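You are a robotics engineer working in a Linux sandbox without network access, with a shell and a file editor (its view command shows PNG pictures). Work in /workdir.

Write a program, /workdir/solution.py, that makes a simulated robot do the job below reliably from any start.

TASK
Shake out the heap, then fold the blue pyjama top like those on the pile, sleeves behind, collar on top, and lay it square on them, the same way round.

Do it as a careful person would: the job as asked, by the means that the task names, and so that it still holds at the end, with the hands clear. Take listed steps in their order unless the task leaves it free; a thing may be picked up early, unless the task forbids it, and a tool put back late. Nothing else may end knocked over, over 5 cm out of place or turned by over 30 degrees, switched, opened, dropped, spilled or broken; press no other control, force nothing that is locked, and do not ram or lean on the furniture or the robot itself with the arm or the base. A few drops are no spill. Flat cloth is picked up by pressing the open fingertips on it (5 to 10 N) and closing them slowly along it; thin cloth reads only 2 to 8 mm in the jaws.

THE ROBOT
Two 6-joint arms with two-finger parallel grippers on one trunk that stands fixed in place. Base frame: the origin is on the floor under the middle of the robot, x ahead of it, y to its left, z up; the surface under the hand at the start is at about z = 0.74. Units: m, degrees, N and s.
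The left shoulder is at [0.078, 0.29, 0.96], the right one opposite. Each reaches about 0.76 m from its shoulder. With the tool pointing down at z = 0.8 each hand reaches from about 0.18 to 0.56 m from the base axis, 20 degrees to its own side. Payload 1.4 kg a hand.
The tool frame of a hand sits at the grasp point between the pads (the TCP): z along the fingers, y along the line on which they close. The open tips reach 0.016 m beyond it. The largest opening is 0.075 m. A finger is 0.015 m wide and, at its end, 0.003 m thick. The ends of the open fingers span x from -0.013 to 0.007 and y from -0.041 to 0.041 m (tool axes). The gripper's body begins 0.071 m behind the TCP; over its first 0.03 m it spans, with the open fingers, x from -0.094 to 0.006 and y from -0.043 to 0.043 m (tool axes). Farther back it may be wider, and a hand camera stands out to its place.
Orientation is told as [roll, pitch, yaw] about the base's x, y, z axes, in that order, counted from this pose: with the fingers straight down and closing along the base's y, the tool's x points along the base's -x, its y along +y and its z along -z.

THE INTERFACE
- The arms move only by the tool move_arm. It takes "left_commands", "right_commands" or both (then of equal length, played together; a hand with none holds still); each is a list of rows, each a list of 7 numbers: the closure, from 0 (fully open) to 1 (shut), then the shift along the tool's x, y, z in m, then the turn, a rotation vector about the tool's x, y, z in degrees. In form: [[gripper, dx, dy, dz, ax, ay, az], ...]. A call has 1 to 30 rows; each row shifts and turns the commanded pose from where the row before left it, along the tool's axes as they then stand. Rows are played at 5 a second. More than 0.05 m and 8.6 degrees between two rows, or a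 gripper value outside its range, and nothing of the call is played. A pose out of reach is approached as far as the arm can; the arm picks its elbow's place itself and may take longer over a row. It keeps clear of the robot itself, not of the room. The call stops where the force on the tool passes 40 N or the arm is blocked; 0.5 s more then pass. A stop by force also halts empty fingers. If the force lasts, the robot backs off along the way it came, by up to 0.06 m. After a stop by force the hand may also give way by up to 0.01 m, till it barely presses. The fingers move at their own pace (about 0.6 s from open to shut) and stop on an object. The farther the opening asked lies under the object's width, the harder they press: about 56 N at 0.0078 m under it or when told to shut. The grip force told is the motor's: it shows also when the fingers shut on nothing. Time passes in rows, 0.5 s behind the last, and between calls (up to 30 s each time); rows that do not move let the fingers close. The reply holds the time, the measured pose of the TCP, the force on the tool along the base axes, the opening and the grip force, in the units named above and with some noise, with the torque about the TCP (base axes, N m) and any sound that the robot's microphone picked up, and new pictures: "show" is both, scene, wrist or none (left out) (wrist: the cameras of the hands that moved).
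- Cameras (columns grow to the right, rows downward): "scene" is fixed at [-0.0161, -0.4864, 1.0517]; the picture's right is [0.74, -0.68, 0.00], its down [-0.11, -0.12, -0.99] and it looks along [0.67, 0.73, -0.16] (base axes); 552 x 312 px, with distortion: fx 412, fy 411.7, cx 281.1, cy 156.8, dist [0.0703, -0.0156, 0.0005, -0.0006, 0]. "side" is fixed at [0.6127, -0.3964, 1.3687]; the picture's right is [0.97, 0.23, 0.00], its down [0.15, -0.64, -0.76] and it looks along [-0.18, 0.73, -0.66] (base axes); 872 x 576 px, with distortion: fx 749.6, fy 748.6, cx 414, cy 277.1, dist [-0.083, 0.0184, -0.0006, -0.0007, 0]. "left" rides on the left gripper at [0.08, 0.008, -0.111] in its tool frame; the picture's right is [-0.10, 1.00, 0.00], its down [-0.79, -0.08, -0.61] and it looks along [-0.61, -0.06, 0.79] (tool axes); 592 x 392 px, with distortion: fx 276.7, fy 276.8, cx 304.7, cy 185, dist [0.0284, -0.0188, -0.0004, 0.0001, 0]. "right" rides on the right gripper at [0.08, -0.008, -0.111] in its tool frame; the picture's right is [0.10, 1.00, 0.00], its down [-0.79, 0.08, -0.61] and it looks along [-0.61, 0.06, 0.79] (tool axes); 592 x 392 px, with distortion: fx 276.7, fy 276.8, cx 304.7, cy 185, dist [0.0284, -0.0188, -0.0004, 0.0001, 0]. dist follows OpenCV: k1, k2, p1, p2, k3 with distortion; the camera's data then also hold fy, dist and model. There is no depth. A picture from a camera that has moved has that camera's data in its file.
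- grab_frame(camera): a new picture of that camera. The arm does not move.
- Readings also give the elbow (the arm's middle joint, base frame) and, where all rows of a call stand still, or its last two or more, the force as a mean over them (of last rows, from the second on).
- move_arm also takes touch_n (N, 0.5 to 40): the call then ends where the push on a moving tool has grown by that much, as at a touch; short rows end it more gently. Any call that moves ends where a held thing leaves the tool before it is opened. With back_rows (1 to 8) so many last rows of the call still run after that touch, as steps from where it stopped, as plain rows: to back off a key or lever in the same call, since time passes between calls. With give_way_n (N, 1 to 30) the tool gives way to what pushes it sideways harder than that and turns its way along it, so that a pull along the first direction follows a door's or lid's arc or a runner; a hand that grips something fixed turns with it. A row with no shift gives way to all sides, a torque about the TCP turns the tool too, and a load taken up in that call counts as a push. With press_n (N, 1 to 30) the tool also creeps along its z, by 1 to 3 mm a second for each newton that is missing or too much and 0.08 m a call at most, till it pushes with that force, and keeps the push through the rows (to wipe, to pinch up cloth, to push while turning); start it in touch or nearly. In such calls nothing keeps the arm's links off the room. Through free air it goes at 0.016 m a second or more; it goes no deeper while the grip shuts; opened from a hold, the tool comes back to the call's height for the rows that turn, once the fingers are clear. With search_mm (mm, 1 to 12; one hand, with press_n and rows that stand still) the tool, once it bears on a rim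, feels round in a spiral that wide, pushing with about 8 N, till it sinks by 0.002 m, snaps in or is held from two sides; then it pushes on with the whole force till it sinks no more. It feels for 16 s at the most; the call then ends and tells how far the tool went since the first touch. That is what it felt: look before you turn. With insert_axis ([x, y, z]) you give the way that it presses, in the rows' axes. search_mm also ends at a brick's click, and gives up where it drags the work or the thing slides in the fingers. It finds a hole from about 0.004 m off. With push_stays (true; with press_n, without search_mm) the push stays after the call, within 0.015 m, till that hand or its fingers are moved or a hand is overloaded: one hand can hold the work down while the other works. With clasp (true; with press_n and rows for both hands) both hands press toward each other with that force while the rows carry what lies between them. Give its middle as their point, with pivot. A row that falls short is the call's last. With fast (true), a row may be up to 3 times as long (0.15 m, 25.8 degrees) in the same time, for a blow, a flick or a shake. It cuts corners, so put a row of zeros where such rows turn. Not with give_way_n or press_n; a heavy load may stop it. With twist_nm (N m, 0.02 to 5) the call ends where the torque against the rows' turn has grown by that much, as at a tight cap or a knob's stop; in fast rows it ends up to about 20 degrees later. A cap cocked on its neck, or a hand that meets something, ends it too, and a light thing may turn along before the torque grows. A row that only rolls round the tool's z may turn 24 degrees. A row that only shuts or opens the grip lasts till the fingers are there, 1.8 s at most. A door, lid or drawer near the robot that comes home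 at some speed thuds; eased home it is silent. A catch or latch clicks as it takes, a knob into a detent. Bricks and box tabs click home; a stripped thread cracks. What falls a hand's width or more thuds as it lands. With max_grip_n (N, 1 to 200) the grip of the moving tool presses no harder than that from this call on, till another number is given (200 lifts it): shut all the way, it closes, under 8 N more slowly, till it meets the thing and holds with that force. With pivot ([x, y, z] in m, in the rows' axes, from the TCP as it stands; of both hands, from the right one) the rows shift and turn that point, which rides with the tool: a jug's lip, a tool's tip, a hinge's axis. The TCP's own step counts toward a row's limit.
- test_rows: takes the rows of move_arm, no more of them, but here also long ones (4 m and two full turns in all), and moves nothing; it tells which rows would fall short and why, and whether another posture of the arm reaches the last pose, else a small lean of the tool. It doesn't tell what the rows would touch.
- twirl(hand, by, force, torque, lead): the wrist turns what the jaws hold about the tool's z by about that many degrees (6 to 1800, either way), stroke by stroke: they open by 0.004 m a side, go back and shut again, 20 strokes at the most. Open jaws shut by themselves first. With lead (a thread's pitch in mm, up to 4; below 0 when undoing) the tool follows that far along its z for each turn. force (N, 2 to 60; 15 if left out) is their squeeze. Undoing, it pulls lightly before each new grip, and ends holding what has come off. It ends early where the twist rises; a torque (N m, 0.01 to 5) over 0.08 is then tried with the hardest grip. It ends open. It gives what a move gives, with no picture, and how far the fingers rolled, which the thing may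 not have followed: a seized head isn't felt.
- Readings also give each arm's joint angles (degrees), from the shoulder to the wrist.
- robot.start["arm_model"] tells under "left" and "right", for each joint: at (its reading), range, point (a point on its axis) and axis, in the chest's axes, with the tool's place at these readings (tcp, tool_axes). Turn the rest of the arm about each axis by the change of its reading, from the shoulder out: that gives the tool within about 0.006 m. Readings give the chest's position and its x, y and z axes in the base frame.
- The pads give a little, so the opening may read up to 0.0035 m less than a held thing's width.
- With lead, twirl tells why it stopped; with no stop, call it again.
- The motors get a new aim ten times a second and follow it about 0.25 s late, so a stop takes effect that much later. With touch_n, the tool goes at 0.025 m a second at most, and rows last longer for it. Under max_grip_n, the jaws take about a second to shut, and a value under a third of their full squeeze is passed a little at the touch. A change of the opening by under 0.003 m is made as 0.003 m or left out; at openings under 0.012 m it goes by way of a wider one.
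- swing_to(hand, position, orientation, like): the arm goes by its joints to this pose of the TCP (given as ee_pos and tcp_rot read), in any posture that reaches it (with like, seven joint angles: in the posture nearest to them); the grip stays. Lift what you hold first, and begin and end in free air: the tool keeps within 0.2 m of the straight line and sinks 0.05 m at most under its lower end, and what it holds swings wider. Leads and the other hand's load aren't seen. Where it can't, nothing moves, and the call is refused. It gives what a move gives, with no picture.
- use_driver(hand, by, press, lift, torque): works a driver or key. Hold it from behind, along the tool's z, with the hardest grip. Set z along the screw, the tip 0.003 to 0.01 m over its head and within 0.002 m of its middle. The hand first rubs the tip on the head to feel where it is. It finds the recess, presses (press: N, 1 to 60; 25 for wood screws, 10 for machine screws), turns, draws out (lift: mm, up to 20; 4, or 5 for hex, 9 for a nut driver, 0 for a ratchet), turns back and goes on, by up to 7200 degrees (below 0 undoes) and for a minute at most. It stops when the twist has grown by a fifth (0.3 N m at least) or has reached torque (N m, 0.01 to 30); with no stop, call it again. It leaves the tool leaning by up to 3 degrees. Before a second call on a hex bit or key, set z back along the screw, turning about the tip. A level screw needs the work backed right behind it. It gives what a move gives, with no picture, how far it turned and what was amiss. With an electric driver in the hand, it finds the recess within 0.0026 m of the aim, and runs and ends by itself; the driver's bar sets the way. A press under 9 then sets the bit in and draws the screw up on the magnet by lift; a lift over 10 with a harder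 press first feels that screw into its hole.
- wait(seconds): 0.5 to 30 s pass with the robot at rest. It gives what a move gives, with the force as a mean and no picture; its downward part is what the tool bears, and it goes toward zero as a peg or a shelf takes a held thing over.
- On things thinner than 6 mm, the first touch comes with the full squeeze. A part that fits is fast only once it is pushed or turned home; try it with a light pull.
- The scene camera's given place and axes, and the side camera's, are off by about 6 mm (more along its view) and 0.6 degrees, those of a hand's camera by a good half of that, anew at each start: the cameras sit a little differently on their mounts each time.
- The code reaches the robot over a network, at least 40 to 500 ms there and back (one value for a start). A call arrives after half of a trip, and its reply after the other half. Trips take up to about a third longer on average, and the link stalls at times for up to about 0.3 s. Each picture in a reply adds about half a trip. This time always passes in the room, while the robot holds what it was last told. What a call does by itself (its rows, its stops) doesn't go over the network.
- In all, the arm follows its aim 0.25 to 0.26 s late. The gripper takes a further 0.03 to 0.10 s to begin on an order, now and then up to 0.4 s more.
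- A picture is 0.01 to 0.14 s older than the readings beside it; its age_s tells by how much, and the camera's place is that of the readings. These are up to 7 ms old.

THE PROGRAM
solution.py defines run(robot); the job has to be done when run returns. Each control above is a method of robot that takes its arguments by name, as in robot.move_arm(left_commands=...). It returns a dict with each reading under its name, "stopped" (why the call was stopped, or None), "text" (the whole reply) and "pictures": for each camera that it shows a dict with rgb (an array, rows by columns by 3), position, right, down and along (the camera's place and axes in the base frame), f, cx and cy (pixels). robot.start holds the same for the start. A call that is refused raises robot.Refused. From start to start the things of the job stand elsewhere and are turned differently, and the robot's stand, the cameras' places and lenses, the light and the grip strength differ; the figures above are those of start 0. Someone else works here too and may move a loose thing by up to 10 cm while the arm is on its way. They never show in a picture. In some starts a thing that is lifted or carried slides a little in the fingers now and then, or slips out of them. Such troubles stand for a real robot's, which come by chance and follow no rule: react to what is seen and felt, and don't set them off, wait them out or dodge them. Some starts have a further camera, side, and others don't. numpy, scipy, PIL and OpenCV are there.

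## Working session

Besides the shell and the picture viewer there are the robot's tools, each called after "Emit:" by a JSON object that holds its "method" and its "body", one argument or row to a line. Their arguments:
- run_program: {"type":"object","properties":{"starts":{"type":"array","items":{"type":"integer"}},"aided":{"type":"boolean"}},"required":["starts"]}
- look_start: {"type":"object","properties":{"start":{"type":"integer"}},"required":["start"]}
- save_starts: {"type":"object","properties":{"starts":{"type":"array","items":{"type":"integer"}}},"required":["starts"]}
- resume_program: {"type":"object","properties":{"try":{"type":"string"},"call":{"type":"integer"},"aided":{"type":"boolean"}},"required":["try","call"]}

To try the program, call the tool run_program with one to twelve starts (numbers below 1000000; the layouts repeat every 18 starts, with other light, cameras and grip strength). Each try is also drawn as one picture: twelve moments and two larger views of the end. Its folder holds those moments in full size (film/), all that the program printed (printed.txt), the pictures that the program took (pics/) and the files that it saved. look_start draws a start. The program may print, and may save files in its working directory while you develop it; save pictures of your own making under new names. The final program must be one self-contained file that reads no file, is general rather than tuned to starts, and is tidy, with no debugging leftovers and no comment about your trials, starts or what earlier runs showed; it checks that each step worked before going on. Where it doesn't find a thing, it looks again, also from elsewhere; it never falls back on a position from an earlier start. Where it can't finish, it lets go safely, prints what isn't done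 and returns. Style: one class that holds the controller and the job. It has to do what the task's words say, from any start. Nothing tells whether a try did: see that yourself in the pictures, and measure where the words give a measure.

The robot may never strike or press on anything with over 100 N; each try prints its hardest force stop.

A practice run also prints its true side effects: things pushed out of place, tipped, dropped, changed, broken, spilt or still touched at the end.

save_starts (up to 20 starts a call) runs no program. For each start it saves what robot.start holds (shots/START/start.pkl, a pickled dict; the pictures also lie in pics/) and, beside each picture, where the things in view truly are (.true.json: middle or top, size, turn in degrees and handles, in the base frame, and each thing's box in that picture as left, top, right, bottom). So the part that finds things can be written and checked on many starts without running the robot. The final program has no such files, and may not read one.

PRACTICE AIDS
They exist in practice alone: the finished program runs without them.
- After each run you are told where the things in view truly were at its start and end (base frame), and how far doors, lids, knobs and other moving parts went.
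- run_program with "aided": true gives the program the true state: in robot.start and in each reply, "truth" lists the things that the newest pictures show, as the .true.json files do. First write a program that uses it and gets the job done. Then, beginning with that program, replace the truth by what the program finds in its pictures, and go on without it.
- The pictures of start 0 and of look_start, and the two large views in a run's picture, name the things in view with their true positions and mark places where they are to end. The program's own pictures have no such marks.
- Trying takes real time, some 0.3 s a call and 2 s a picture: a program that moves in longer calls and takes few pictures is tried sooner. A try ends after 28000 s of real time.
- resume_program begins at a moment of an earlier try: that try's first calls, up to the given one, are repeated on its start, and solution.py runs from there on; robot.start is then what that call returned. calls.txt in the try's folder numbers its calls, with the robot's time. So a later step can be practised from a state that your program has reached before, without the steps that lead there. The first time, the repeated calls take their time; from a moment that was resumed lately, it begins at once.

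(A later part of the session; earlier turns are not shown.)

```bash
cd /workdir; cat src/c_job.py; cat src/z_debug.py
```

```text
    def look_over(self, near, y, yaw=0.0):
        """Both cameras look over the table from the line x = near on, at either side of y."""
        y = np.clip(y, -0.15, 0.12)
        self.follow({hand: [max(near + 0.03, 0.22), y + side * 0.17, 0.99, yaw, -5, 0] for hand, side in zip(HANDS, (1, -1))},
                    closure=1, step=0.044, rest=2)
        return self.snap()

    def find_top(self, expected, spread, views=()):
        """Look for the blue top on the table, from further places too until its outline is clear."""
        views = list(views)
        for shift, yaw in ((0, 0), (0.08, -25), (-0.08, 25)):
            near = np.clip(rim_of(expected)[:, 0].min(), 0.17, 0.36)
            views += self.look_over(near, middle_of(expected)[1] + shift, yaw)
            top = self.locate(views, 'blue', expected, spread, 30)
            if top['seen'] > 0.7 and top['agrees'] > 0.8:
                break
        return top

    def find_pile(self):
        """Look for the top of the pile, from further places too until its outline is clear."""
        pile = self.pile or outline(z=TABLE + 0.035, crease=0.233, left=HALF_WIDTH, right=HALF_WIDTH, x=0.08, y=-0.36)
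        views = []
        for shift, yaw in ((0, 0), (0.08, -25), (-0.04, 15)):
            x, y = middle_of(pile)
            self.follow({'left': [0.3, -0.02, 1.05, -60, 20, 0], 'right': [x - 0.08, y + shift, 1.03, yaw, 0, 0]},
                        closure=1, step=0.044, rest=2)
            views += self.snap()
            found = self.locate(views, 'green', pile, {'z': 0.008, 'scale': 0.01}, 60)
            if found['seen'] > 0.7 and found['agrees'] > 0.8:
                self.pile, self.right_wall = found, rim_of(found)[:, 1].min() - 0.08
                return found
        raise RuntimeError('the pile was not found')

    def calibrate(self):
        """Find the top lying open, and with it how the true tools are turned against the read ones."""
        views = [self.view(hand, self.robot.start['pictures'][hand]) for hand in HANDS]
        top = self.locate(views, 'blue', outline(), {'scale': 0.003}, 180, calibrate=True)
        x, y = middle_of(top) if top['agrees'] > 0.7 else (0.45, 0.0)
        self.wall = x + LENGTH / 2
        for shift, yaw in ((0, 0), (0.08, -25), (-0.08, 25)):
            views += self.look_over(max(x - LENGTH / 2, 0.17), y + shift, yaw)
            views += self.look_over(x - 0.06, y + shift, yaw)
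            top = self.locate(views, 'blue', outline(), {'scale': 0.003}, 180, calibrate=True)
            if top['seen'] > 0.8 and top['agrees'] > 0.85:
                self.offset = top.pop('offsets')
                self.aim = {hand: self.measured(hand) for hand in HANDS}
                self.wall = rim_of(top)[:, 0].max() + 0.008
                return top
            views = []
        raise RuntimeError('the blue top was not found lying open')

    # ------------------------------------------------------------ handling cloth

    def pinch_poses(self, wanted):
        """The poses with level fingertips that are nearest to the wanted ones and within the arms' limits."""
        turns, tilts = (grid.ravel() for grid in np.meshgrid(np.arange(-40, 41, 4), np.arange(-44, 47, 2)))
        poses = dict(wanted)
        for hand in list(wanted) * len(wanted):
            trials = np.c_[np.tile(wanted[hand][:3], (len(turns), 1)), wanted[hand][3] + turns, tilts, 0 * tilts]
            cost = 0.06 * turns ** 2 + 0.01 * (tilts - wanted[hand][4]) ** 2
            for height in (0, 0.04):
                tracks = {**{other: np.tile(pose, (len(turns), 1)) for other, pose in poses.items()}, hand: trials}
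                cost = cost + (self.strain({name: track + height * UP for name, track in tracks.items()}) ** 2).sum(-1)
            poses[hand] = trials[cost.argmin()]
        return poses

    def pinch(self, top, places, yaw):
        """Pinch the cloth at the places {hand: (u, v, tilt)} of the outline. Returns the poses of the pinches."""
        spots = self.pinch_poses({hand: np.r_[point_on(top, u, v), top['z'] - 0.003, yaw, tilt, 0]
                                  for hand, (u, v, tilt) in places.items()})
        self.follow({hand: spot + 0.06 * UP for hand, spot in spots.items()}, 1 - PINCH_OPENING / 0.075, 0.04, 2, exact=True)
        for view in self.snap(places):
            hand = view['hand']
            near = self.fit([view], 'blue', top, {'x': 0.005, 'y': 0.005, 'heading': 0.5}, around=spots[hand][:2])
            if near['agrees'] > 0.7:
                spots[hand][:2] = point_on(near, *places[hand][:2])
        self.move({hand: spot + 0.018 * UP for hand, spot in spots.items()}, step=0.02, rest=2)
        for hand in spots:
            self.aim[hand] = self.measured(hand)
        self.move({hand: spot + np.r_[-0.005 * axes_of(spot)[:2, 2], 0.008, 0, 0, 0] for hand, spot in spots.items()}, rest=1)
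        self.stay(spots, 6, press_n=7)
        for rows in (5, 3, 3):
            if self.stay(spots, rows, closure=1, rest=1, press_n=7):
                break
        self.holding |= {hand for hand in spots if 0.001 < self.opening(hand) < 0.02}
        if not self.holding >= set(spots):
            raise RuntimeError('a pinch did not take')
        return spots

    def carry(self, keys, span, angles, step=0.025, rest=0):
        """Carry the fold between the hands through keys of [x, y, z, heading] of its middle."""
        ways = {}
        for hand, side in zip(HANDS, (1, -1)):
            ways[hand] = [[*(key[:2] + side * span / 2 * unit(key[3])), key[2], key[3] + angles[hand][0], *angles[hand][1:]]
                          for key in np.array(keys, float)]
        self.follow(ways, step=step, rest=rest)
        if any(self.opening(hand) < 0.001 for hand in HANDS):
            raise RuntimeError('the top slipped from a hand')

    def held_fold(self, spots):
        left, right = spots['left'][:3], spots['right'][:3]
        return np.r_[(left + right) / 2, heading_of(left - right)], np.linalg.norm((left - right)[:2])

    def trim(self):
        """Take the arms' sag out of the aims that follow."""
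        for hand in HANDS:
            self.aim[hand][:3] = self.measured(hand)[:3]

    def release(self, outward):
        """Open, and draw the fingers off outward so that the pleats fall flat."""
        self.holding.clear()
        self.stay(HANDS, 1, closure=0.45, rest=2)
        self.follow({hand: [self.aim[hand] + np.r_[0.03 * outward, height, 0, 0, 0] for height in (0.03, 0.11)]
                     for hand in HANDS}, step=0.02)

    # ------------------------------------------------------------ the job

    def shake_and_fold_left_side(self, top):
        """Lift the top by its left fold line, shake it, and lay it across with that side underneath."""
        line = point_on(top, SIDE_GRIPS['right'], HALF_WIDTH)
        self.follow({'left': [0.42, min(line[1] + 0.22, 0.33), 1.0, 0, 10, 0], 'right': [0.3, line[1] - 0.12, 0.95, 0, 0, 0]}, step=0.044)
        spots = self.pinch(top, {'right': (SIDE_GRIPS['right'], HALF_WIDTH, 0)}, top['heading'])
        self.follow({'right': np.r_[spots['right'][:2] + 0.008 * unit(top['heading']), TABLE + 0.045, spots['right'][3:5], 30]}, exact=True)
        spots.update(self.pinch(top, {'left': (SIDE_GRIPS['left'], HALF_WIDTH, 20)}, top['heading']))
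        (x, y, _, heading), span = self.held_fold(spots)
        across = max(0.04, rim_of(self.pile)[:, 1].max() + 0.25)
        far = min(self.wall - 0.025, 0.65)
        angles = {'left': (0, 15, 0), 'right': (0, 0, 0)}
        self.carry([[x, y, TABLE + 0.06, heading], [0.45, y, 0.97, 45], [0.46, across, 1.11, 90]], span, angles)
        hang = dict(self.aim)
        self.move({hand: [hang[hand] + [side * 0.02, 0, -side * 0.008, 0, 0, 0] for side in (1, -1) * 3] + [hang[hand]]
                   for hand in HANDS}, step=0.046, rest=6)
        angles = {'left': (0, 12, -20), 'right': (0, 0, -20)}
        self.carry([[far, across, 1.11, 90]], span, angles, rest=2)
        self.trim()
        edge = far - 0.37
        self.carry([[far, across, 1.085, 90], [edge + 0.15, across, 0.865, 90], [edge + 0.045, across, 0.768, 90],
                    [edge + PLEAT, across, 0.76, 90]], span, angles, 0.02)
        self.release(np.array([-1.0, 0]))
        expected = outline(x=edge + HALF_WIDTH, y=across - sum(SIDE_GRIPS.values()) / 2, heading=90, left=HALF_WIDTH, z=TABLE + 0.004)
        return self.find_top(expected, {'scale': 0.005, 'left': 0.02, 'left_slant': 0.02})

    def fold_right_side(self, top):
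        """Lift the right fold line until the sleeve hangs free, and lay it back with the sleeve underneath."""
        places = {hand: (u, -(0.5 * HALF_WIDTH + 0.5 * (2 * HALF_WIDTH - fold_line(top, 'left', u))), 0) for hand, u in SIDE_GRIPS.items()}
        fold, span = self.held_fold(self.pinch(top, places, top['heading']))
        inward = unit(fold[3] + 90)
        key = lambda way, height: fold + np.r_[way * inward, height, 0]
        self.carry([key(0.01, 0.05), key(0.06, 0.125), key(0.16, 0.17)], span, {'left': (0, 12, 0), 'right': (0, 0, 0)}, 0.02, 2)
        self.trim()
        self.carry([key(0.16, 0.155), key(0.033, 0.028), key(0.012, 0.02)], span, {'left': (0, 12, 20), 'right': (0, 0, 20)}, 0.015)
        self.release(-inward)
        expected = {**top, 'right': HALF_WIDTH, 'z': TABLE + 0.006}
        return self.find_top(expected, {'scale': 0.005, 'left': 0.01, 'left_slant': 0.01, 'right': 0.02, 'right_slant': 0.02, 'heading': 3.0})

    def lay_on_pile(self, top):
        """Lift the strip by its crease and lay it on the pile with the hem half underneath."""
        places = {'left': (CREASE, fold_line(top, 'left', CREASE) - 0.018, 40), 'right': (CREASE, 0.018 - fold_line(top, 'right', CREASE), 0)}
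        y = point_on(top, CREASE, 0)[1]
        self.follow({'left': [0.33, y + 0.24, 0.97, 0, 0, 0], 'right': [0.38, y - 0.12, 0.95, 0, 0, 0]}, step=0.044)
        spots = self.pinch(top, {'right': places['right']}, top['heading'] - 90)
        self.follow({'right': np.r_[spots['right'][:2], TABLE + 0.02, spots['right'][3], -20, 50]}, exact=True)
        spots.update(self.pinch(top, {'left': places['left']}, top['heading'] - 90))
        (x, y, _, _), span = self.held_fold(spots)
        heading = top['heading'] + 90
        self.carry([[x, y, TABLE + 0.03, heading], [x, y, 1.0, heading]], span, {'left': (-180, 10, 0), 'right': (-180, 0, 50)}, 0.02)
        pile, height = self.pile, self.pile['z'] + 0.007
        key = lambda way, above: [*(middle_of(pile) + way * unit(pile['heading'])), height + above, pile['heading'] + 90]
        angles = {'left': (-180, 30, 30), 'right': (-180, 0, 30)}
        self.carry([[0.4, -0.14, 1.03, (heading + pile['heading'] + 90) / 2 - 15], key(0.105, 0.245)], span, angles, rest=4)
        self.trim()
        self.carry([key(0.105, 0.205), key(-0.02, 0.08)], span, angles, 0.015)
        self.trim()
        self.carry([key(-0.075, 0.028), key(-0.115 + PLEAT, 0.02)], span, angles, 0.015)
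        self.release(-unit(pile['heading']))

    def do_job(self):
        top = self.calibrate()
        self.find_pile()
        top = self.find_top(top, {'scale': 0.003})
        top = self.shake_and_fold_left_side(top)
        top = self.fold_right_side(top)
        self.find_pile()
        if np.linalg.norm(point_on(self.pile, LENGTH, HALF_WIDTH) - SHOULDER['left'][:2]) > 0.795:
            raise RuntimeError('the pile is out of reach')
        self.lay_on_pile(top)
        x, y = middle_of(self.pile)
        self.follow({'left': [0.3, -0.02, 1.05, -60, 20, 0], 'right': [x - 0.08, y, 1.03, 0, 0, 0]}, closure=1, step=0.044, rest=2)
        self.snap()


def run(robot):
    try:
        Folder(robot).do_job()
    except RuntimeError as problem:
        print('Not done:', problem)


# ================= DEV ONLY =================
import pickle, time, sys
np.set_printoptions(precision=3, suppress=True, linewidth=200)
def brief(t):
    return ' '.join(f"{k}={t[k]:.3f}" for k in t if k != 'offsets' and t[k] not in (1.0, -1.0, 0.0))
class Dev(Folder):
    def __init__(s, robot):
        super().__init__(robot); s.log = []; s.n = 0; s.truth = robot.start.get('truth'); s.dry = type(robot).__name__ == 'Fake'; s.film = False
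    def who(s):
        f = sys._getframe(2); out = []
        while f and len(out) < 4:
            if f.f_code.co_name not in ('move', 'follow', 'stay', 'run', 'do_job', 'main', '<module>', 'pinch_') and f.f_code.co_filename == __file__: out.append(f.f_code.co_name)
            f = f.f_back
        return out
    def shot(s, tag, cams=('side',)):
        if s.dry: return
        for c in cams:
            try: r = s.robot.grab_frame(camera=c)
            except s.robot.Refused: continue
            if r.get('truth'): s.truth = r['truth']
            if c in r['pictures']: cv2.imwrite(f'v_{s.n:03d}_{tag}_{c}.jpg', r['pictures'][c]['rgb'][:, :, ::-1])
    def thing(s, n):
        return next((t for t in s.truth or [] if n in t['name']), None)
    def move(s, ways, closure=None, step=0.044, rest=0, **o):
        tr = s.spaced(ways, step, 8.5); st = s.strain(tr); who = s.who(); s.n += 1
        ok = super().move(ways, closure, step, rest, **o)
        out = f"#{s.n} {s.reading['time_s']:.0f}s {who[0][:8] if who else ''} n{len(st)}"
        if st.max() > 14: out += f" STRAIN {st.max():.0f}@{np.unravel_index(st.argmax(), st.shape)}".replace('np.int64', '')
        for h in ways:
            m = s.measured(h); out += f" |{h[0]} {m[:3]} {m[3:].round()} e{((m - s.aim[h])[:3] * 1000).round()} F{s.reading[h + '_wrist_force'][2]:.0f} w{s.opening(h) * 1000:.1f}"
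            if 'press_n' in o: out += f" T{axes_of(m)[:, 0] @ s.reading[h + '_wrist_torque']:.2f} lean{m[5]:.1f}"
        if not ok: out += f" STOP {s.reading.get('stopped')} {[(k, s.reading[k]) for k in s.reading if 'reach' in k]}"
        print(out)
        if who and (who[0] in ('carry', 'release', 'push', 'shake_and_fold_left_side', 'lay_on_pile') or (who[0] == 'pinch' and closure == 1)): s.shot(who[0][:7], ('side', 'scene') if who[0] == 'carry' else ('side',))
        return ok
    def snap(s, hands=HANDS):
        if s.dry: return [{'hand': h} for h in hands]
        V = super().snap(hands); s.log.append(('views', s.n, V, s.offset))
        for v in V: cv2.imwrite(f"v_{s.n:03d}_look_{v['hand']}.jpg", v['rgb'][:, :, ::-1])
        return V
    def fit(s, views, colour, top, spread, calibrate=False, around=None):
        if s.dry: return {**top, 'seen': 1, 'agrees': 1, 'sticks_out': 0}
        t = super().fit(views, colour, top, spread, calibrate, around)
        if around is not None:
            uv = cloth_coordinates(top, around); print(f"   near {views[0]['hand']} d{((point_on(t, *uv) - around) * 1000).round(1)} agrees {t['agrees']:.2f}")
        return t
    def locate(s, views, colour, top, spread, turn, calibrate=False):
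        if s.dry: return s.robot.locate(s, colour, top, calibrate)
        t = super().locate(views, colour, top, spread, turn, calibrate); s.log.append(('locate', s.n, colour, t, top))
        print('  SEE', colour, brief(t), 'mid', middle_of(t), *([np.r_[np.degrees(v[:3]), v[3:] * 1000].round(1) for v in t['offsets'].values()] if calibrate and 'offsets' in t else []))
        if s.truth is not None:
            s.shot('see'); T = s.thing(colour)
            if T: print('  TRUE', *(f'{k}={T[k]}' for k in ('centre', 'yaw', 'neck') if k in T), T.get('own_corners', '')[:2], 'neck seen', point_on(t, 0.434, 0))
        return t
def run(robot):
    b = Dev(robot); t = time.time(); out = sys.stdout
    if not b.dry: sys.stdout = open('log.txt', 'w', buffering=1)
    try: (main if 'main' in globals() else Dev.do_job)(b)
    except RuntimeError as problem: print('Not done:', problem, file=out)
    finally:
        sys.stdout = out
        b.shot('end', ('side', 'scene')); pickle.dump(b.log, open('log.pkl', 'wb')); print('real', round(time.time() - t))
```

```bash
cd /workdir; cat dev/f1.py; cat dev/g1.py; cat dev/st14.py | cut -c1-300; cat tools/dry.py; cat tools/vm.sh tools/zoom.py
```

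```text
def sfold(s, top, theta, delta):
    line = point_on(top, SIDE_GRIPS['right'], HALF_WIDTH)
    s.follow({'left': [0.42, min(line[1] + 0.22, 0.33), 1.0, 0, 10, 0], 'right': [0.3, line[1] - 0.12, 0.95, 0, 0, 0]}, step=0.044)
    spots = s.pinch(top, {'right': (SIDE_GRIPS['right'], HALF_WIDTH, 0)}, top['heading'])
    s.follow({'right': np.r_[spots['right'][:2] + 0.008 * unit(top['heading']), TABLE + 0.045, spots['right'][3:5], 30]}, exact=True)
    spots.update(s.pinch(top, {'left': (SIDE_GRIPS['left'], HALF_WIDTH, 20)}, top['heading']))
    (x, y, _, heading), span = s.held_fold(spots)
    M = np.array([min(s.wall - 0.235, 0.42), max(0.03, rim_of(s.pile)[:, 1].max() + 0.26)]); n = unit(theta + 90)
    key = lambda way, height: [*(M + way * n), TABLE + height, theta]
    angles = {'left': (0, 20, 0), 'right': (0, 0, 0)}
    s.carry([[x, y, TABLE + 0.06, heading], [min(x, 0.43), y, 0.97, theta / 2], key(0.04, 0.37)], span, angles)
    hang = dict(s.aim)
    s.move({hand: [hang[hand] + [*(side * 0.02 * n), -0.008 + side * 0.008, 0, 0, 0] for side in (1, -1) * 3] + [hang[hand]] for hand in HANDS}, step=0.046, rest=6)
    s.carry([key(0.11, 0.36)], span, angles, rest=2); s.trim()
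    s.carry([key(0.11, 0.338), key(-0.04, 0.205)], span, angles, 0.02); s.trim()
    s.carry([key(-0.089, 0.158 + delta)], span, angles, 0.015, rest=2)
    angles = {'left': (0, 15, -20), 'right': (0, 0, -20)}
    s.carry([key(0.046, 0.028), key(0.074, 0.02)], span, angles, 0.015)
    s.release(n)
    o = M - sum(SIDE_GRIPS.values()) / 2 * unit(theta)
    return s.find_top(outline(x=o[0], y=o[1], heading=theta, left=HALF_WIDTH, right=HALF_WIDTH, z=TABLE + 0.006), {'scale': 0.005, 'left': 0.02, 'left_slant': 0.02, 'right': 0.02, 'right_slant': 0.02, 'heading': 3.0})
def lay2(s, top):
    places = {'left': (CREASE, fold_line(top, 'left', CREASE) - 0.018, 42), 'right': (CREASE, 0.018 - fold_line(top, 'right', CREASE), -8)}
    spots = s.pinch(top, places, top['heading'] - 90)
    (x, y, _, heading), span = s.held_fold(spots)
    s.carry([[x, y, TABLE + 0.03, heading], [x, y, 1.0, heading]], span, {'left': (-180, 42, 0), 'right': (-180, -5, 10)}, 0.02)
    pile, height = s.pile, s.pile['z'] + 0.007
    key = lambda way, above: [*(middle_of(pile) + way * unit(pile['heading'])), height + above, pile['heading'] + 90]
    angles = {'left': (-180, 42, 30), 'right': (-180, 0, 30)}
    s.carry([[0.42, -0.14, 1.03, (heading + pile['heading'] + 90) / 2], key(0.105, 0.24)], span, angles, rest=4); s.trim()
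    s.carry([key(0.105, 0.205), key(-0.02, 0.08)], span, angles, 0.015); s.trim()
    s.carry([key(-0.075, 0.028), key(-0.115 + PLEAT, 0.02)], span, angles, 0.015)
    s.release(-unit(pile['heading']))
def main(s):
    top = s.calibrate(); s.find_pile(); top = s.find_top(top, {'scale': 0.003})
    f = list(s.robot.start['left_ee_pos']); old = f in OLD
    if old: top = s.fold_right_side(s.shake_and_fold_left_side(top))
    else: top = sfold(s, top, 58, 0)
    s.shot('strip', ('side', 'scene')); s.find_pile()
    if np.linalg.norm(point_on(s.pile, LENGTH, HALF_WIDTH) - SHOULDER['left'][:2]) > 0.795: raise RuntimeError('the pile is out of reach')
    s.lay_on_pile(top) if old else lay2(s, top)
    x, y = middle_of(s.pile)
    s.follow({'left': [0.3, -0.02, 1.05, -60, 20, 0], 'right': [x - 0.08, y, 1.03, 0, 0, 0]}, closure=1, step=0.044, rest=2)
    V = s.snap()
    s.locate(V, 'blue', {**s.pile, 'z': s.pile['z'] + 0.018}, {'left': 0.02, 'right': 0.02, 'crease': 0.02}, 10)
OLD=[[0.3014, 0.1485, 1.0104], [0.3009, 0.1446, 0.992], [0.3079, 0.2497, 0.9777]]
def main(s):
    top = restore(s)
    places = {'left': (0.21, fold_line(top, 'left', 0.21) - 0.005, 42), 'right': (0.21, 0.012 - fold_line(top, 'right', 0.21), -8)}
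    spots = s.pinch(top, places, top['heading'] - 90)
    now = {h: s.measured(h) for h in HANDS}; print(spots, now)
    (x, y, _, heading), span = s.held_fold(now)
    ang = {h: (now[h][3] - heading - 360 * (now[h][3] > heading), now[h][4], 0) for h in HANDS}; print(ang, span)
    tell(s, 'pinched')
    s.carry([[x, y, TABLE + 0.03, heading], [x, y, 0.87, heading]], span, ang, 0.02, 2); tell(s, 'half')
    s.carry([[x, y, 1.0, heading]], span, ang, 0.02, 4); tell(s, 'hang')
    s.carry([[0.42, 0.0, 1.0, 90]], span, {'left': (-180, 42, 0), 'right': (-180, -8, 0)}, 0.02, 4); tell(s, 'turned')
    for d in (0.01, 0.02):
        s.carry([[0.42, 0.0, 1.0, 90]], span + d, {'left': (-180, 42, 0), 'right': (-180, -8, 0)}, 0.02, 4); tell(s, f'span{d}')
    s.carry([[0.42, 0.0, 1.0, 90]], span + 0.01, {'left': (-180, 60, 0), 'right': (-180, -26, 0)}, 0.02, 4); tell(s, 'innerup')
    s.carry([[0.42, 0.0, 1.0, 90]], span + 0.01, {'left': (-180, 25, 0), 'right': (-180, -8, 0)}, 0.02, 4); tell(s, 'innerdown')
    ang = {'left': (-180, 42, 0), 'right': (-180, -8, 0)}
    s.carry([[0.55, 0.0, 1.0, 90]], span + 0.01, ang, 0.02, 4); tell(s, 'far')
    ang = {'left': (-180, 42, 25), 'right': (-180, -8, 25)}
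    s.carry([[0.55, 0.0, 0.955, 90], [0.43, 0, 0.83, 90]], span + 0.01, ang, 0.015); tell(s, 'laying')
    s.carry([[0.37, 0.0, 0.775, 90], [0.345, 0, 0.768, 90]], span + 0.01, ang, 0.015); tell(s, 'laid')
    s.release(np.array([-1.0, 0]))
    s.follow({'left': [0.25, 0.25, 0.99, 0, 0, 0], 'right': [0.25, -0.25, 0.99, 0, 0, 0]}); tell(s, 'done')
STATE = {'offset': {'left': [-0.00839, -0.01068, -0.05833, 0.0027, 0.00234, -0.00664], 'right': [0.00318, -0.00386, 0.0063, -0.00397, -0.00255, -0.00285]}, 'top': {'x': 0.3233, 'y': -0.1492, 'z': 0.746, 'heading': 58.9545, 'scale': 0.9911, 'crease': -1.0, 'left': 0.0953, 'left_slant': 0.003, 'right'
def restore(s):
    s.offset = {h: np.array(v) for h, v in STATE['offset'].items()}; s.aim = {h: s.measured(h) for h in HANDS}
    s.wall = rim_of(STATE['first'])[:, 0].max() + 0.008; s.pile = STATE['pile']; s.right_wall = rim_of(s.pile)[:, 1].min() - 0.08
    return STATE['top']
def tell(s, tag, cams=('side', 'scene')):
    s.n += 1; s.shot(tag, cams); T = s.thing('blue')
    if T:
        c = np.array(T['own_corners']); print('  TELL', s.n, tag, 'hem gap %.3f' % np.linalg.norm(c[0] - c[1]), c.tolist(), 'neck', T['neck'], 'top', T['top_z'], 'corners', T['corners'])
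import sys,pickle,json,glob,importlib.util,os,numpy as np
from scipy.spatial.transform import Rotation as Rot
sp=importlib.util.spec_from_file_location('sol','/workdir/solution.py'); S=importlib.util.module_from_spec(sp); sp.loader.exec_module(S)
R0=np.diag([-1.,1,-1])
class Fake:
    class Refused(Exception): pass
    def __init__(s,n):
        s.start=pickle.load(open(f'/workdir/shots/{n}/start.pkl','rb')); th={}
        for f in glob.glob(f'/workdir/shots/{n if n else 18}/pics/*.true.json'):
            for t in json.load(open(f))['things']: th[t['name']]=t
        s.th=th; s.r=dict(s.start); s.dry=True
        s.p={h:(np.array(s.r[h+'_ee_pos']),Rot.from_euler('xyz',s.r[h+'_tcp_rot'],degrees=True).as_matrix()@R0) for h in S.HANDS}
        T=th['blue pyjama top']; s.walls=(T['centre'][0]+0.232,T['centre'][1]+0.46,T['centre'][1]-0.69); s.worst=[1,1,1]
    def locate(s,b,colour,top,cal):
        q=dict(seen=1,agrees=1,sticks_out=0)
        if cal:
            T=s.th['blue pyjama top']; oc=np.array(T['own_corners'])[:,:2]; o=(oc[0]+oc[1])/2
            return S.outline(x=o[0],y=o[1],heading=S.heading_of(T['neck'][:2]-o),offsets={h:np.zeros(6) for h in S.HANDS},**q)
        if colour=='green' and b.pile is None:
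            G=s.th['folded green pyjama top']; a=G['yaw']+90; x,y=G['centre'][:2]-0.3415*S.unit(a); return {**top,'x':x,'y':y,'heading':a,**q}
        return {**top,**q}
    def move_arm(s,**k):
        s.r=dict(s.r); s.r['pictures']={}
        for h in S.HANDS:
            rows=k.get(h+'_commands') or []; p,R=s.p[h]; assert len(rows)<=30
            for r in rows:
                m=3 if k.get('fast') else 1
                assert np.linalg.norm(r[1:4])<=0.05*m and np.linalg.norm(r[4:])<=8.6*m,r
                p=p+R@r[1:4]; R=R@Rot.from_rotvec(r[4:],degrees=True).as_matrix(); s.r[h+'_grip_width']=max(0.075*(1-r[0]),0.004)
                B=S.posture(h,S.pose_of(p+S.TIP*R[:,2],R))[1]; ok=B[:,0]>s.walls[0]-0.55
                c=[(s.walls[0]-B[:,0]-S.RADII).min(),(s.walls[1]-B[:,1]-S.RADII)[ok].min(),(B[:,1]-s.walls[2]-S.RADII)[ok].min()]; s.worst=np.minimum(s.worst,c)
            s.p[h]=(p,R); s.r[h+'_ee_pos']=p.tolist(); s.r[h+'_tcp_rot']=Rot.from_matrix(R@R0).as_euler('xyz',degrees=True).tolist()
        s.r['time_s']+=0.9+0.2*max(len(k.get(h+'_commands') or []) for h in S.HANDS); return s.r
    def wait(s,seconds): return s.r
os.chdir('/workdir/tmp')
for n in sys.argv[1:]:
    print('=====',n); f=Fake(int(n)); S.run(f); print('WALLS far/left/right',f.worst,'time %.0f'%f.r['time_s'])
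#!/bin/bash
# vm.sh run regex cols w
cd /workdir; python3 - "$@" <<'P'
import sys,re,glob,os; sys.path.insert(0,'tools')
from mont import mont
fs=[f for r in sys.argv[1].split(',') for f in sorted(glob.glob(f'runs/{r}/v_*')) if re.search(sys.argv[2],os.path.basename(f))]
mont(fs,sys.argv[5] if len(sys.argv)>5 else 'tmp/a.png',int(sys.argv[3]),int(sys.argv[4]),[f.split('start')[1].replace('/v_',' ')[:-4] for f in fs])
P
import cv2,numpy as np,sys,glob,re,os
def crop(f,size):
    im=cv2.imread(f); b=im.astype(int); m=((b[...,0]-b[...,2])>25).astype(np.uint8); m=cv2.erode(m,np.ones((3,3)))
    ys,xs=np.nonzero(m)
    if len(xs)<200: return None
    cx,cy=(xs.min()+xs.max())//2,(ys.min()+ys.max())//2; r=max(np.ptp(xs),np.ptp(ys))//2+25
    p=cv2.copyMakeBorder(im,r,r,r,r,cv2.BORDER_CONSTANT); c=cv2.resize(p[cy:cy+2*r,cx:cx+2*r],(size,size),interpolation=cv2.INTER_CUBIC)
    cv2.putText(c,f.split('runs/')[1].replace('_start','s').replace('/v_',' ')[:-4],(4,16),0,0.5,(0,255,255),1); return c
os.chdir('/workdir')
fs=[f for r in sys.argv[1].split(',') for f in sorted(glob.glob(f'runs/{r}/v_*')) if re.search(sys.argv[2],os.path.basename(f))]
cols,size=int(sys.argv[3]),int(sys.argv[4]); ims=[c for c in (crop(f,size) for f in fs) if c is not None]
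ims+=[np.zeros((size,size,3),np.uint8)]*(-len(ims)%cols)
cv2.imwrite(sys.argv[5] if len(sys.argv)>5 else 'tmp/a.png',np.vstack([np.hstack(ims[i:i+cols]) for i in range(0,len(ims),cols)]))
```

```bash
cd /workdir; ls runs; ls runs/012_start14; ls runs/011_start25 2>/dev/null | head -80; python3 tools/zoom.py 012_start14 'side' 5 380; cat runs/012_start14/log.txt | cut -c1-330
```

```text
002_start1
003_start0
005_start0
006_start0
006_start13
006_start2
006_start9
007_start14
007_start19
007_start23
007_start50000
008_start14
010_start13
010_start14
010_start15
010_start17
010_start21
010_start24
010_start25
010_start7
011_start14
012_start14
calls.txt
film
film.png
log.pkl
log.txt
pics
printed.txt
solution.py
v_001_look_left.jpg
v_001_look_right.jpg
v_005_pinch_side.jpg
v_006_pinched_scene.jpg
v_006_pinched_side.jpg
v_007_carry_scene.jpg
v_007_carry_side.jpg
v_008_half_scene.jpg
v_008_half_side.jpg
v_009_carry_scene.jpg
v_009_carry_side.jpg
v_010_hang_scene.jpg
v_010_hang_side.jpg
v_011_carry_scene.jpg
v_011_carry_side.jpg
v_012_turned_scene.jpg
v_012_turned_side.jpg
v_013_carry_scene.jpg
v_013_carry_side.jpg
v_014_span0.01_scene.jpg
v_014_span0.01_side.jpg
v_015_carry_scene.jpg
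v_015_carry_side.jpg
v_016_span0.02_scene.jpg
v_016_span0.02_side.jpg
v_017_carry_scene.jpg
v_017_carry_side.jpg
v_018_innerup_scene.jpg
v_018_innerup_side.jpg
v_019_carry_scene.jpg
v_019_carry_side.jpg
v_020_innerdown_scene.jpg
v_020_innerdown_side.jpg
v_021_carry_scene.jpg
v_021_carry_side.jpg
v_022_far_scene.jpg
v_022_far_side.jpg
v_023_carry_scene.jpg
v_023_carry_side.jpg
v_024_laying_scene.jpg
v_024_laying_side.jpg
v_025_carry_scene.jpg
v_025_carry_side.jpg
v_026_laid_scene.jpg
v_026_laid_side.jpg
v_027_release_side.jpg
v_028_release_side.jpg
v_030_done_scene.jpg
v_030_done_side.jpg
v_030_end_scene.jpg
v_030_end_side.jpg
#1 95s pinch n14 |l [0.348 0.077 0.801] [-32.  43.  -0.] e[-6.  2. -2.] F1 w60.0 |r [0.482 0.    0.808] [-30.   8.   1.] e[-3.  4.  5.] F-0 w60.0
   near left d[ 6.7 -3.9] agrees 1.00
   near right d[-2.1  1.8] agrees 0.89
#2 97s pinch n3 |l [0.355 0.074 0.759] [-32.  43.  -0.] e[-5.  2. -2.] F3 w60.0 |r [0.478 0.    0.768] [-30.   7.   0.] e[-5.  2.  7.] F1 w60.0
#3 98s pinch n1 |l [0.359 0.071 0.753] [-32.  44.  -0.] e[ 2. -2.  2.] F3 w60.0 |r [0.482 0.    0.751] [-31.   8.  -0.] e[-1.  2. -0.] F3 w60.0
#4 100s pinch n6 |l [0.365 0.068 0.752] [-31.  45.  -0.] e[0. 0. 3.] F5 w60.0 T0.05 lean-0.3 |r [ 0.481 -0.     0.75 ] [-31.   8.  -0.] e[0. 0. 3.] F10 w60.0 T-0.12 lean-0.1
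#5 104s pinch n5 |l [0.372 0.065 0.751] [-31.  46.   0.] e[0. 0. 3.] F9 w4.7 T-0.04 lean0.4 |r [0.486 0.002 0.749] [-32.   8.   1.] e[0. 0. 3.] F9 w4.5 T0.06 lean1.0
{'left': array([  0.361,   0.071,   0.743, -31.045,  44.   ,   0.   ]), 'right': array([  0.483,  -0.002,   0.743, -31.045,   8.   ,   0.   ])} {'left': array([  0.372,   0.065,   0.751, -31.029,  46.431,   0.369]), 'right': array([  0.486,   0.002,   0.749, -31.535,   7.916,   0.959])}
{'left': (np.float64(-182.01942215501586), np.float64(46.43098130508987), 0), 'right': (np.float64(-182.52559193121832), np.float64(7.915728018012045), 0)} 0.12973538137185223
  TELL 6 pinched hem gap 0.047 [[0.294, -0.112, 0.742], [0.339, -0.127, 0.742], [0.418, 0.166, 0.741], [0.53, 0.103, 0.746]] neck [0.517, 0.206, 0.743] top 0.777 corners [[0.411, -0.165, 0.748], [0.593, 0.166, 0.745], [0.444, 0.236, 0.75], [0.257, -0.075, 0.751]]
#7 107s carry n7 |l [0.366 0.069 0.867] [-31.  55.  -0.] e[-6.  4. -3.] F-3 w4.7 |r [ 0.483 -0.002  0.861] [-30.  -3.  12.] e[-3. -4. -9.] F-2 w4.5
  TELL 8 half hem gap 0.042 [[0.323, -0.051, 0.742], [0.36, -0.07, 0.742], [0.384, 0.107, 0.741], [0.502, 0.058, 0.759]] neck [0.484, 0.157, 0.745] top 0.883 corners [[0.425, -0.117, 0.747], [0.558, 0.123, 0.745], [0.414, 0.187, 0.747], [0.284, -0.011, 0.746]]
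#9 111s carry n7 |l [0.367 0.071 0.995] [-31.  56.  -1.] e[-6.  6. -5.] F-2 w4.7 |r [ 0.481 -0.001  0.989] [-31.   3.  22.] e[ -4.  -3. -11.] F2 w4.5
  TELL 10 hang hem gap 0.075 [[0.375, 0.033, 0.801], [0.443, 0.006, 0.786], [0.397, 0.039, 0.816], [0.458, 0.028, 0.841]] neck [0.432, 0.058, 0.791] top 1.011 corners [[0.459, -0.044, 0.805], [0.528, 0.039, 0.798], [0.378, 0.115, 0.809], [0.326, 0.054, 0.815]]
#11 116s carry n15 |l [0.414 0.071 0.997] [-87.  44.   0.] e[-6.  6. -3.] F0 w4.5 |r [ 0.416 -0.064  0.994] [-87.  -6.   3.] e[-4.  1. -6.] F1 w4.5
  TELL 12 turned hem gap 0.079 [[0.392, 0.046, 0.797], [0.4, -0.033, 0.794], [0.399, 0.026, 0.821], [0.418, -0.009, 0.83]] neck [0.436, 0.004, 0.793] top 1.011 corners [[0.381, -0.078, 0.807], [0.481, -0.076, 0.803], [0.42, 0.115, 0.824], [0.361, 0.074, 0.814]]
#13 118s carry n1 |l [0.413 0.075 0.996] [-88.  44.   0.] e[-7.  5. -4.] F1 w4.5 |r [ 0.416 -0.069  0.993] [-88.  -6.   2.] e[-4.  1. -7.] F1 w4.5
  TELL 14 span0.01 hem gap 0.085 [[0.395, 0.048, 0.797], [0.4, -0.037, 0.794], [0.401, 0.022, 0.82], [0.418, -0.005, 0.83]] neck [0.433, 0.004, 0.793] top 1.01 corners [[0.37, -0.076, 0.81], [0.478, -0.076, 0.802], [0.426, 0.117, 0.824], [0.36, 0.072, 0.813]]
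#15 121s carry n1 |l [0.415 0.077 0.999] [-89.  45.   1.] e[-5.  2. -1.] F-0 w4.5 |r [ 0.415 -0.073  0.994] [-89.  -7.   2.] e[-5.  2. -6.] F2 w4.5
  TELL 16 span0.02 hem gap 0.086 [[0.397, 0.05, 0.8], [0.399, -0.036, 0.795], [0.401, 0.022, 0.823], [0.416, -0.003, 0.832]] neck [0.43, 0.006, 0.796] top 1.012 corners [[0.369, -0.077, 0.811], [0.471, -0.082, 0.816], [0.43, 0.118, 0.827], [0.362, 0.075, 0.817]]
#17 124s carry n3 |l [0.412 0.074 0.995] [-89.  49.   0.] e[-8.  4. -5.] F2 w4.5 |r [ 0.416 -0.071  0.993] [-90. -13.   1.] e[-4. -1. -7.] F1 w4.5
  TELL 18 innerup hem gap 0.081 [[0.393, 0.04, 0.797], [0.403, -0.04, 0.796], [0.398, 0.018, 0.822], [0.415, -0.011, 0.831]] neck [0.427, -0.005, 0.794] top 1.012 corners [[0.383, -0.083, 0.809], [0.48, -0.077, 0.806], [0.426, 0.109, 0.821], [0.359, 0.066, 0.813]]
#19 127s carry n4 |l [0.414 0.072 1.   ] [-90.  40.   1.] e[-6.  2.  0.] F-2 w4.5 |r [ 0.417 -0.07   0.996] [-89. -11.   2.] e[-3.  0. -4.] F-3 w4.5
  TELL 20 innerdown hem gap 0.095 [[0.396, 0.057, 0.799], [0.406, -0.037, 0.8], [0.402, 0.021, 0.827], [0.417, 0.007, 0.827]] neck [0.433, 0.0, 0.799] top 1.015 corners [[0.385, -0.081, 0.812], [0.485, -0.072, 0.808], [0.439, 0.118, 0.83], [0.366, 0.077, 0.816]]
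#21 130s carry n7 |l [0.541 0.073 0.998] [-89.  30.  15.] e[-9.  3. -2.] F3 w4.5 |r [ 0.547 -0.071  0.996] [-88. -13.  15.] e[-3. -1. -4.] F-2 w4.5
  TELL 22 far hem gap 0.119 [[0.528, 0.08, 0.793], [0.541, -0.038, 0.799], [0.536, 0.02, 0.826], [0.544, 0.031, 0.816]] neck [0.564, -0.004, 0.799] top 1.013 corners [[0.519, -0.084, 0.813], [0.623, -0.069, 0.812], [0.567, 0.122, 0.829], [0.491, 0.083, 0.808]]
#23 135s carry n16 |l [0.42  0.072 0.826] [-90.  43.  24.] e[-10.   2.  -4.] F2 w4.5 |r [ 0.422 -0.073  0.821] [-88.  -8.  24.] e[-8. -3. -9.] F-1 w4.3
  TELL 24 laying hem gap 0.112 [[0.517, 0.072, 0.743], [0.521, -0.04, 0.744], [0.497, 0.01, 0.743], [0.519, 0.027, 0.742]] neck [0.558, -0.001, 0.742] top 0.837 corners [[0.419, -0.086, 0.807], [0.586, -0.07, 0.745], [0.518, 0.129, 0.747], [0.402, 0.084, 0.786]]
#25 138s carry n8 |l [0.337 0.069 0.767] [-90.  43.  25.] e[-8. -1. -1.] F4 w4.5 |r [ 0.341 -0.073  0.762] [-86. -17.  24.] e[-4. -3. -6.] F1 w4.3
  TELL 26 laid hem gap 0.116 [[0.498, 0.079, 0.746], [0.505, -0.037, 0.745], [0.48, 0.015, 0.743], [0.491, 0.032, 0.744]] neck [0.529, 0.008, 0.742] top 0.78 corners [[0.344, -0.085, 0.764], [0.537, -0.084, 0.76], [0.483, 0.138, 0.749], [0.331, 0.081, 0.77]]
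#27 140s release n1 |l [0.338 0.071 0.766] [-90.  43.  25.] e[-7.  2. -2.] F1 w41.5 |r [ 0.341 -0.072  0.762] [-86. -17.  25.] e[-4. -2. -6.] F2 w41.3
#28 143s release n7 |l [0.312 0.07  0.878] [-89.  44.  27.] e[-3. -0. -0.] F-2 w41.5 |r [ 0.318 -0.069  0.875] [-86. -20.  27.] e[ 3.  1. -3.] F-2 w41.3
#29 148s  n24 |l [0.245 0.254 0.984] [-3.  6.  3.] e[-5.  4. -6.] F-2 w41.5 |r [ 0.246 -0.247  0.984] [-4. -2.  3.] e[-4.  3. -6.] F-1 w41.3
  TELL 30 done hem gap 0.116 [[0.498, 0.079, 0.745], [0.505, -0.037, 0.745], [0.48, 0.015, 0.743], [0.491, 0.033, 0.744]] neck [0.531, 0.009, 0.742] top 0.779 corners [[0.327, -0.079, 0.759], [0.539, -0.083, 0.757], [0.483, 0.139, 0.749], [0.316, 0.07, 0.758]]
```

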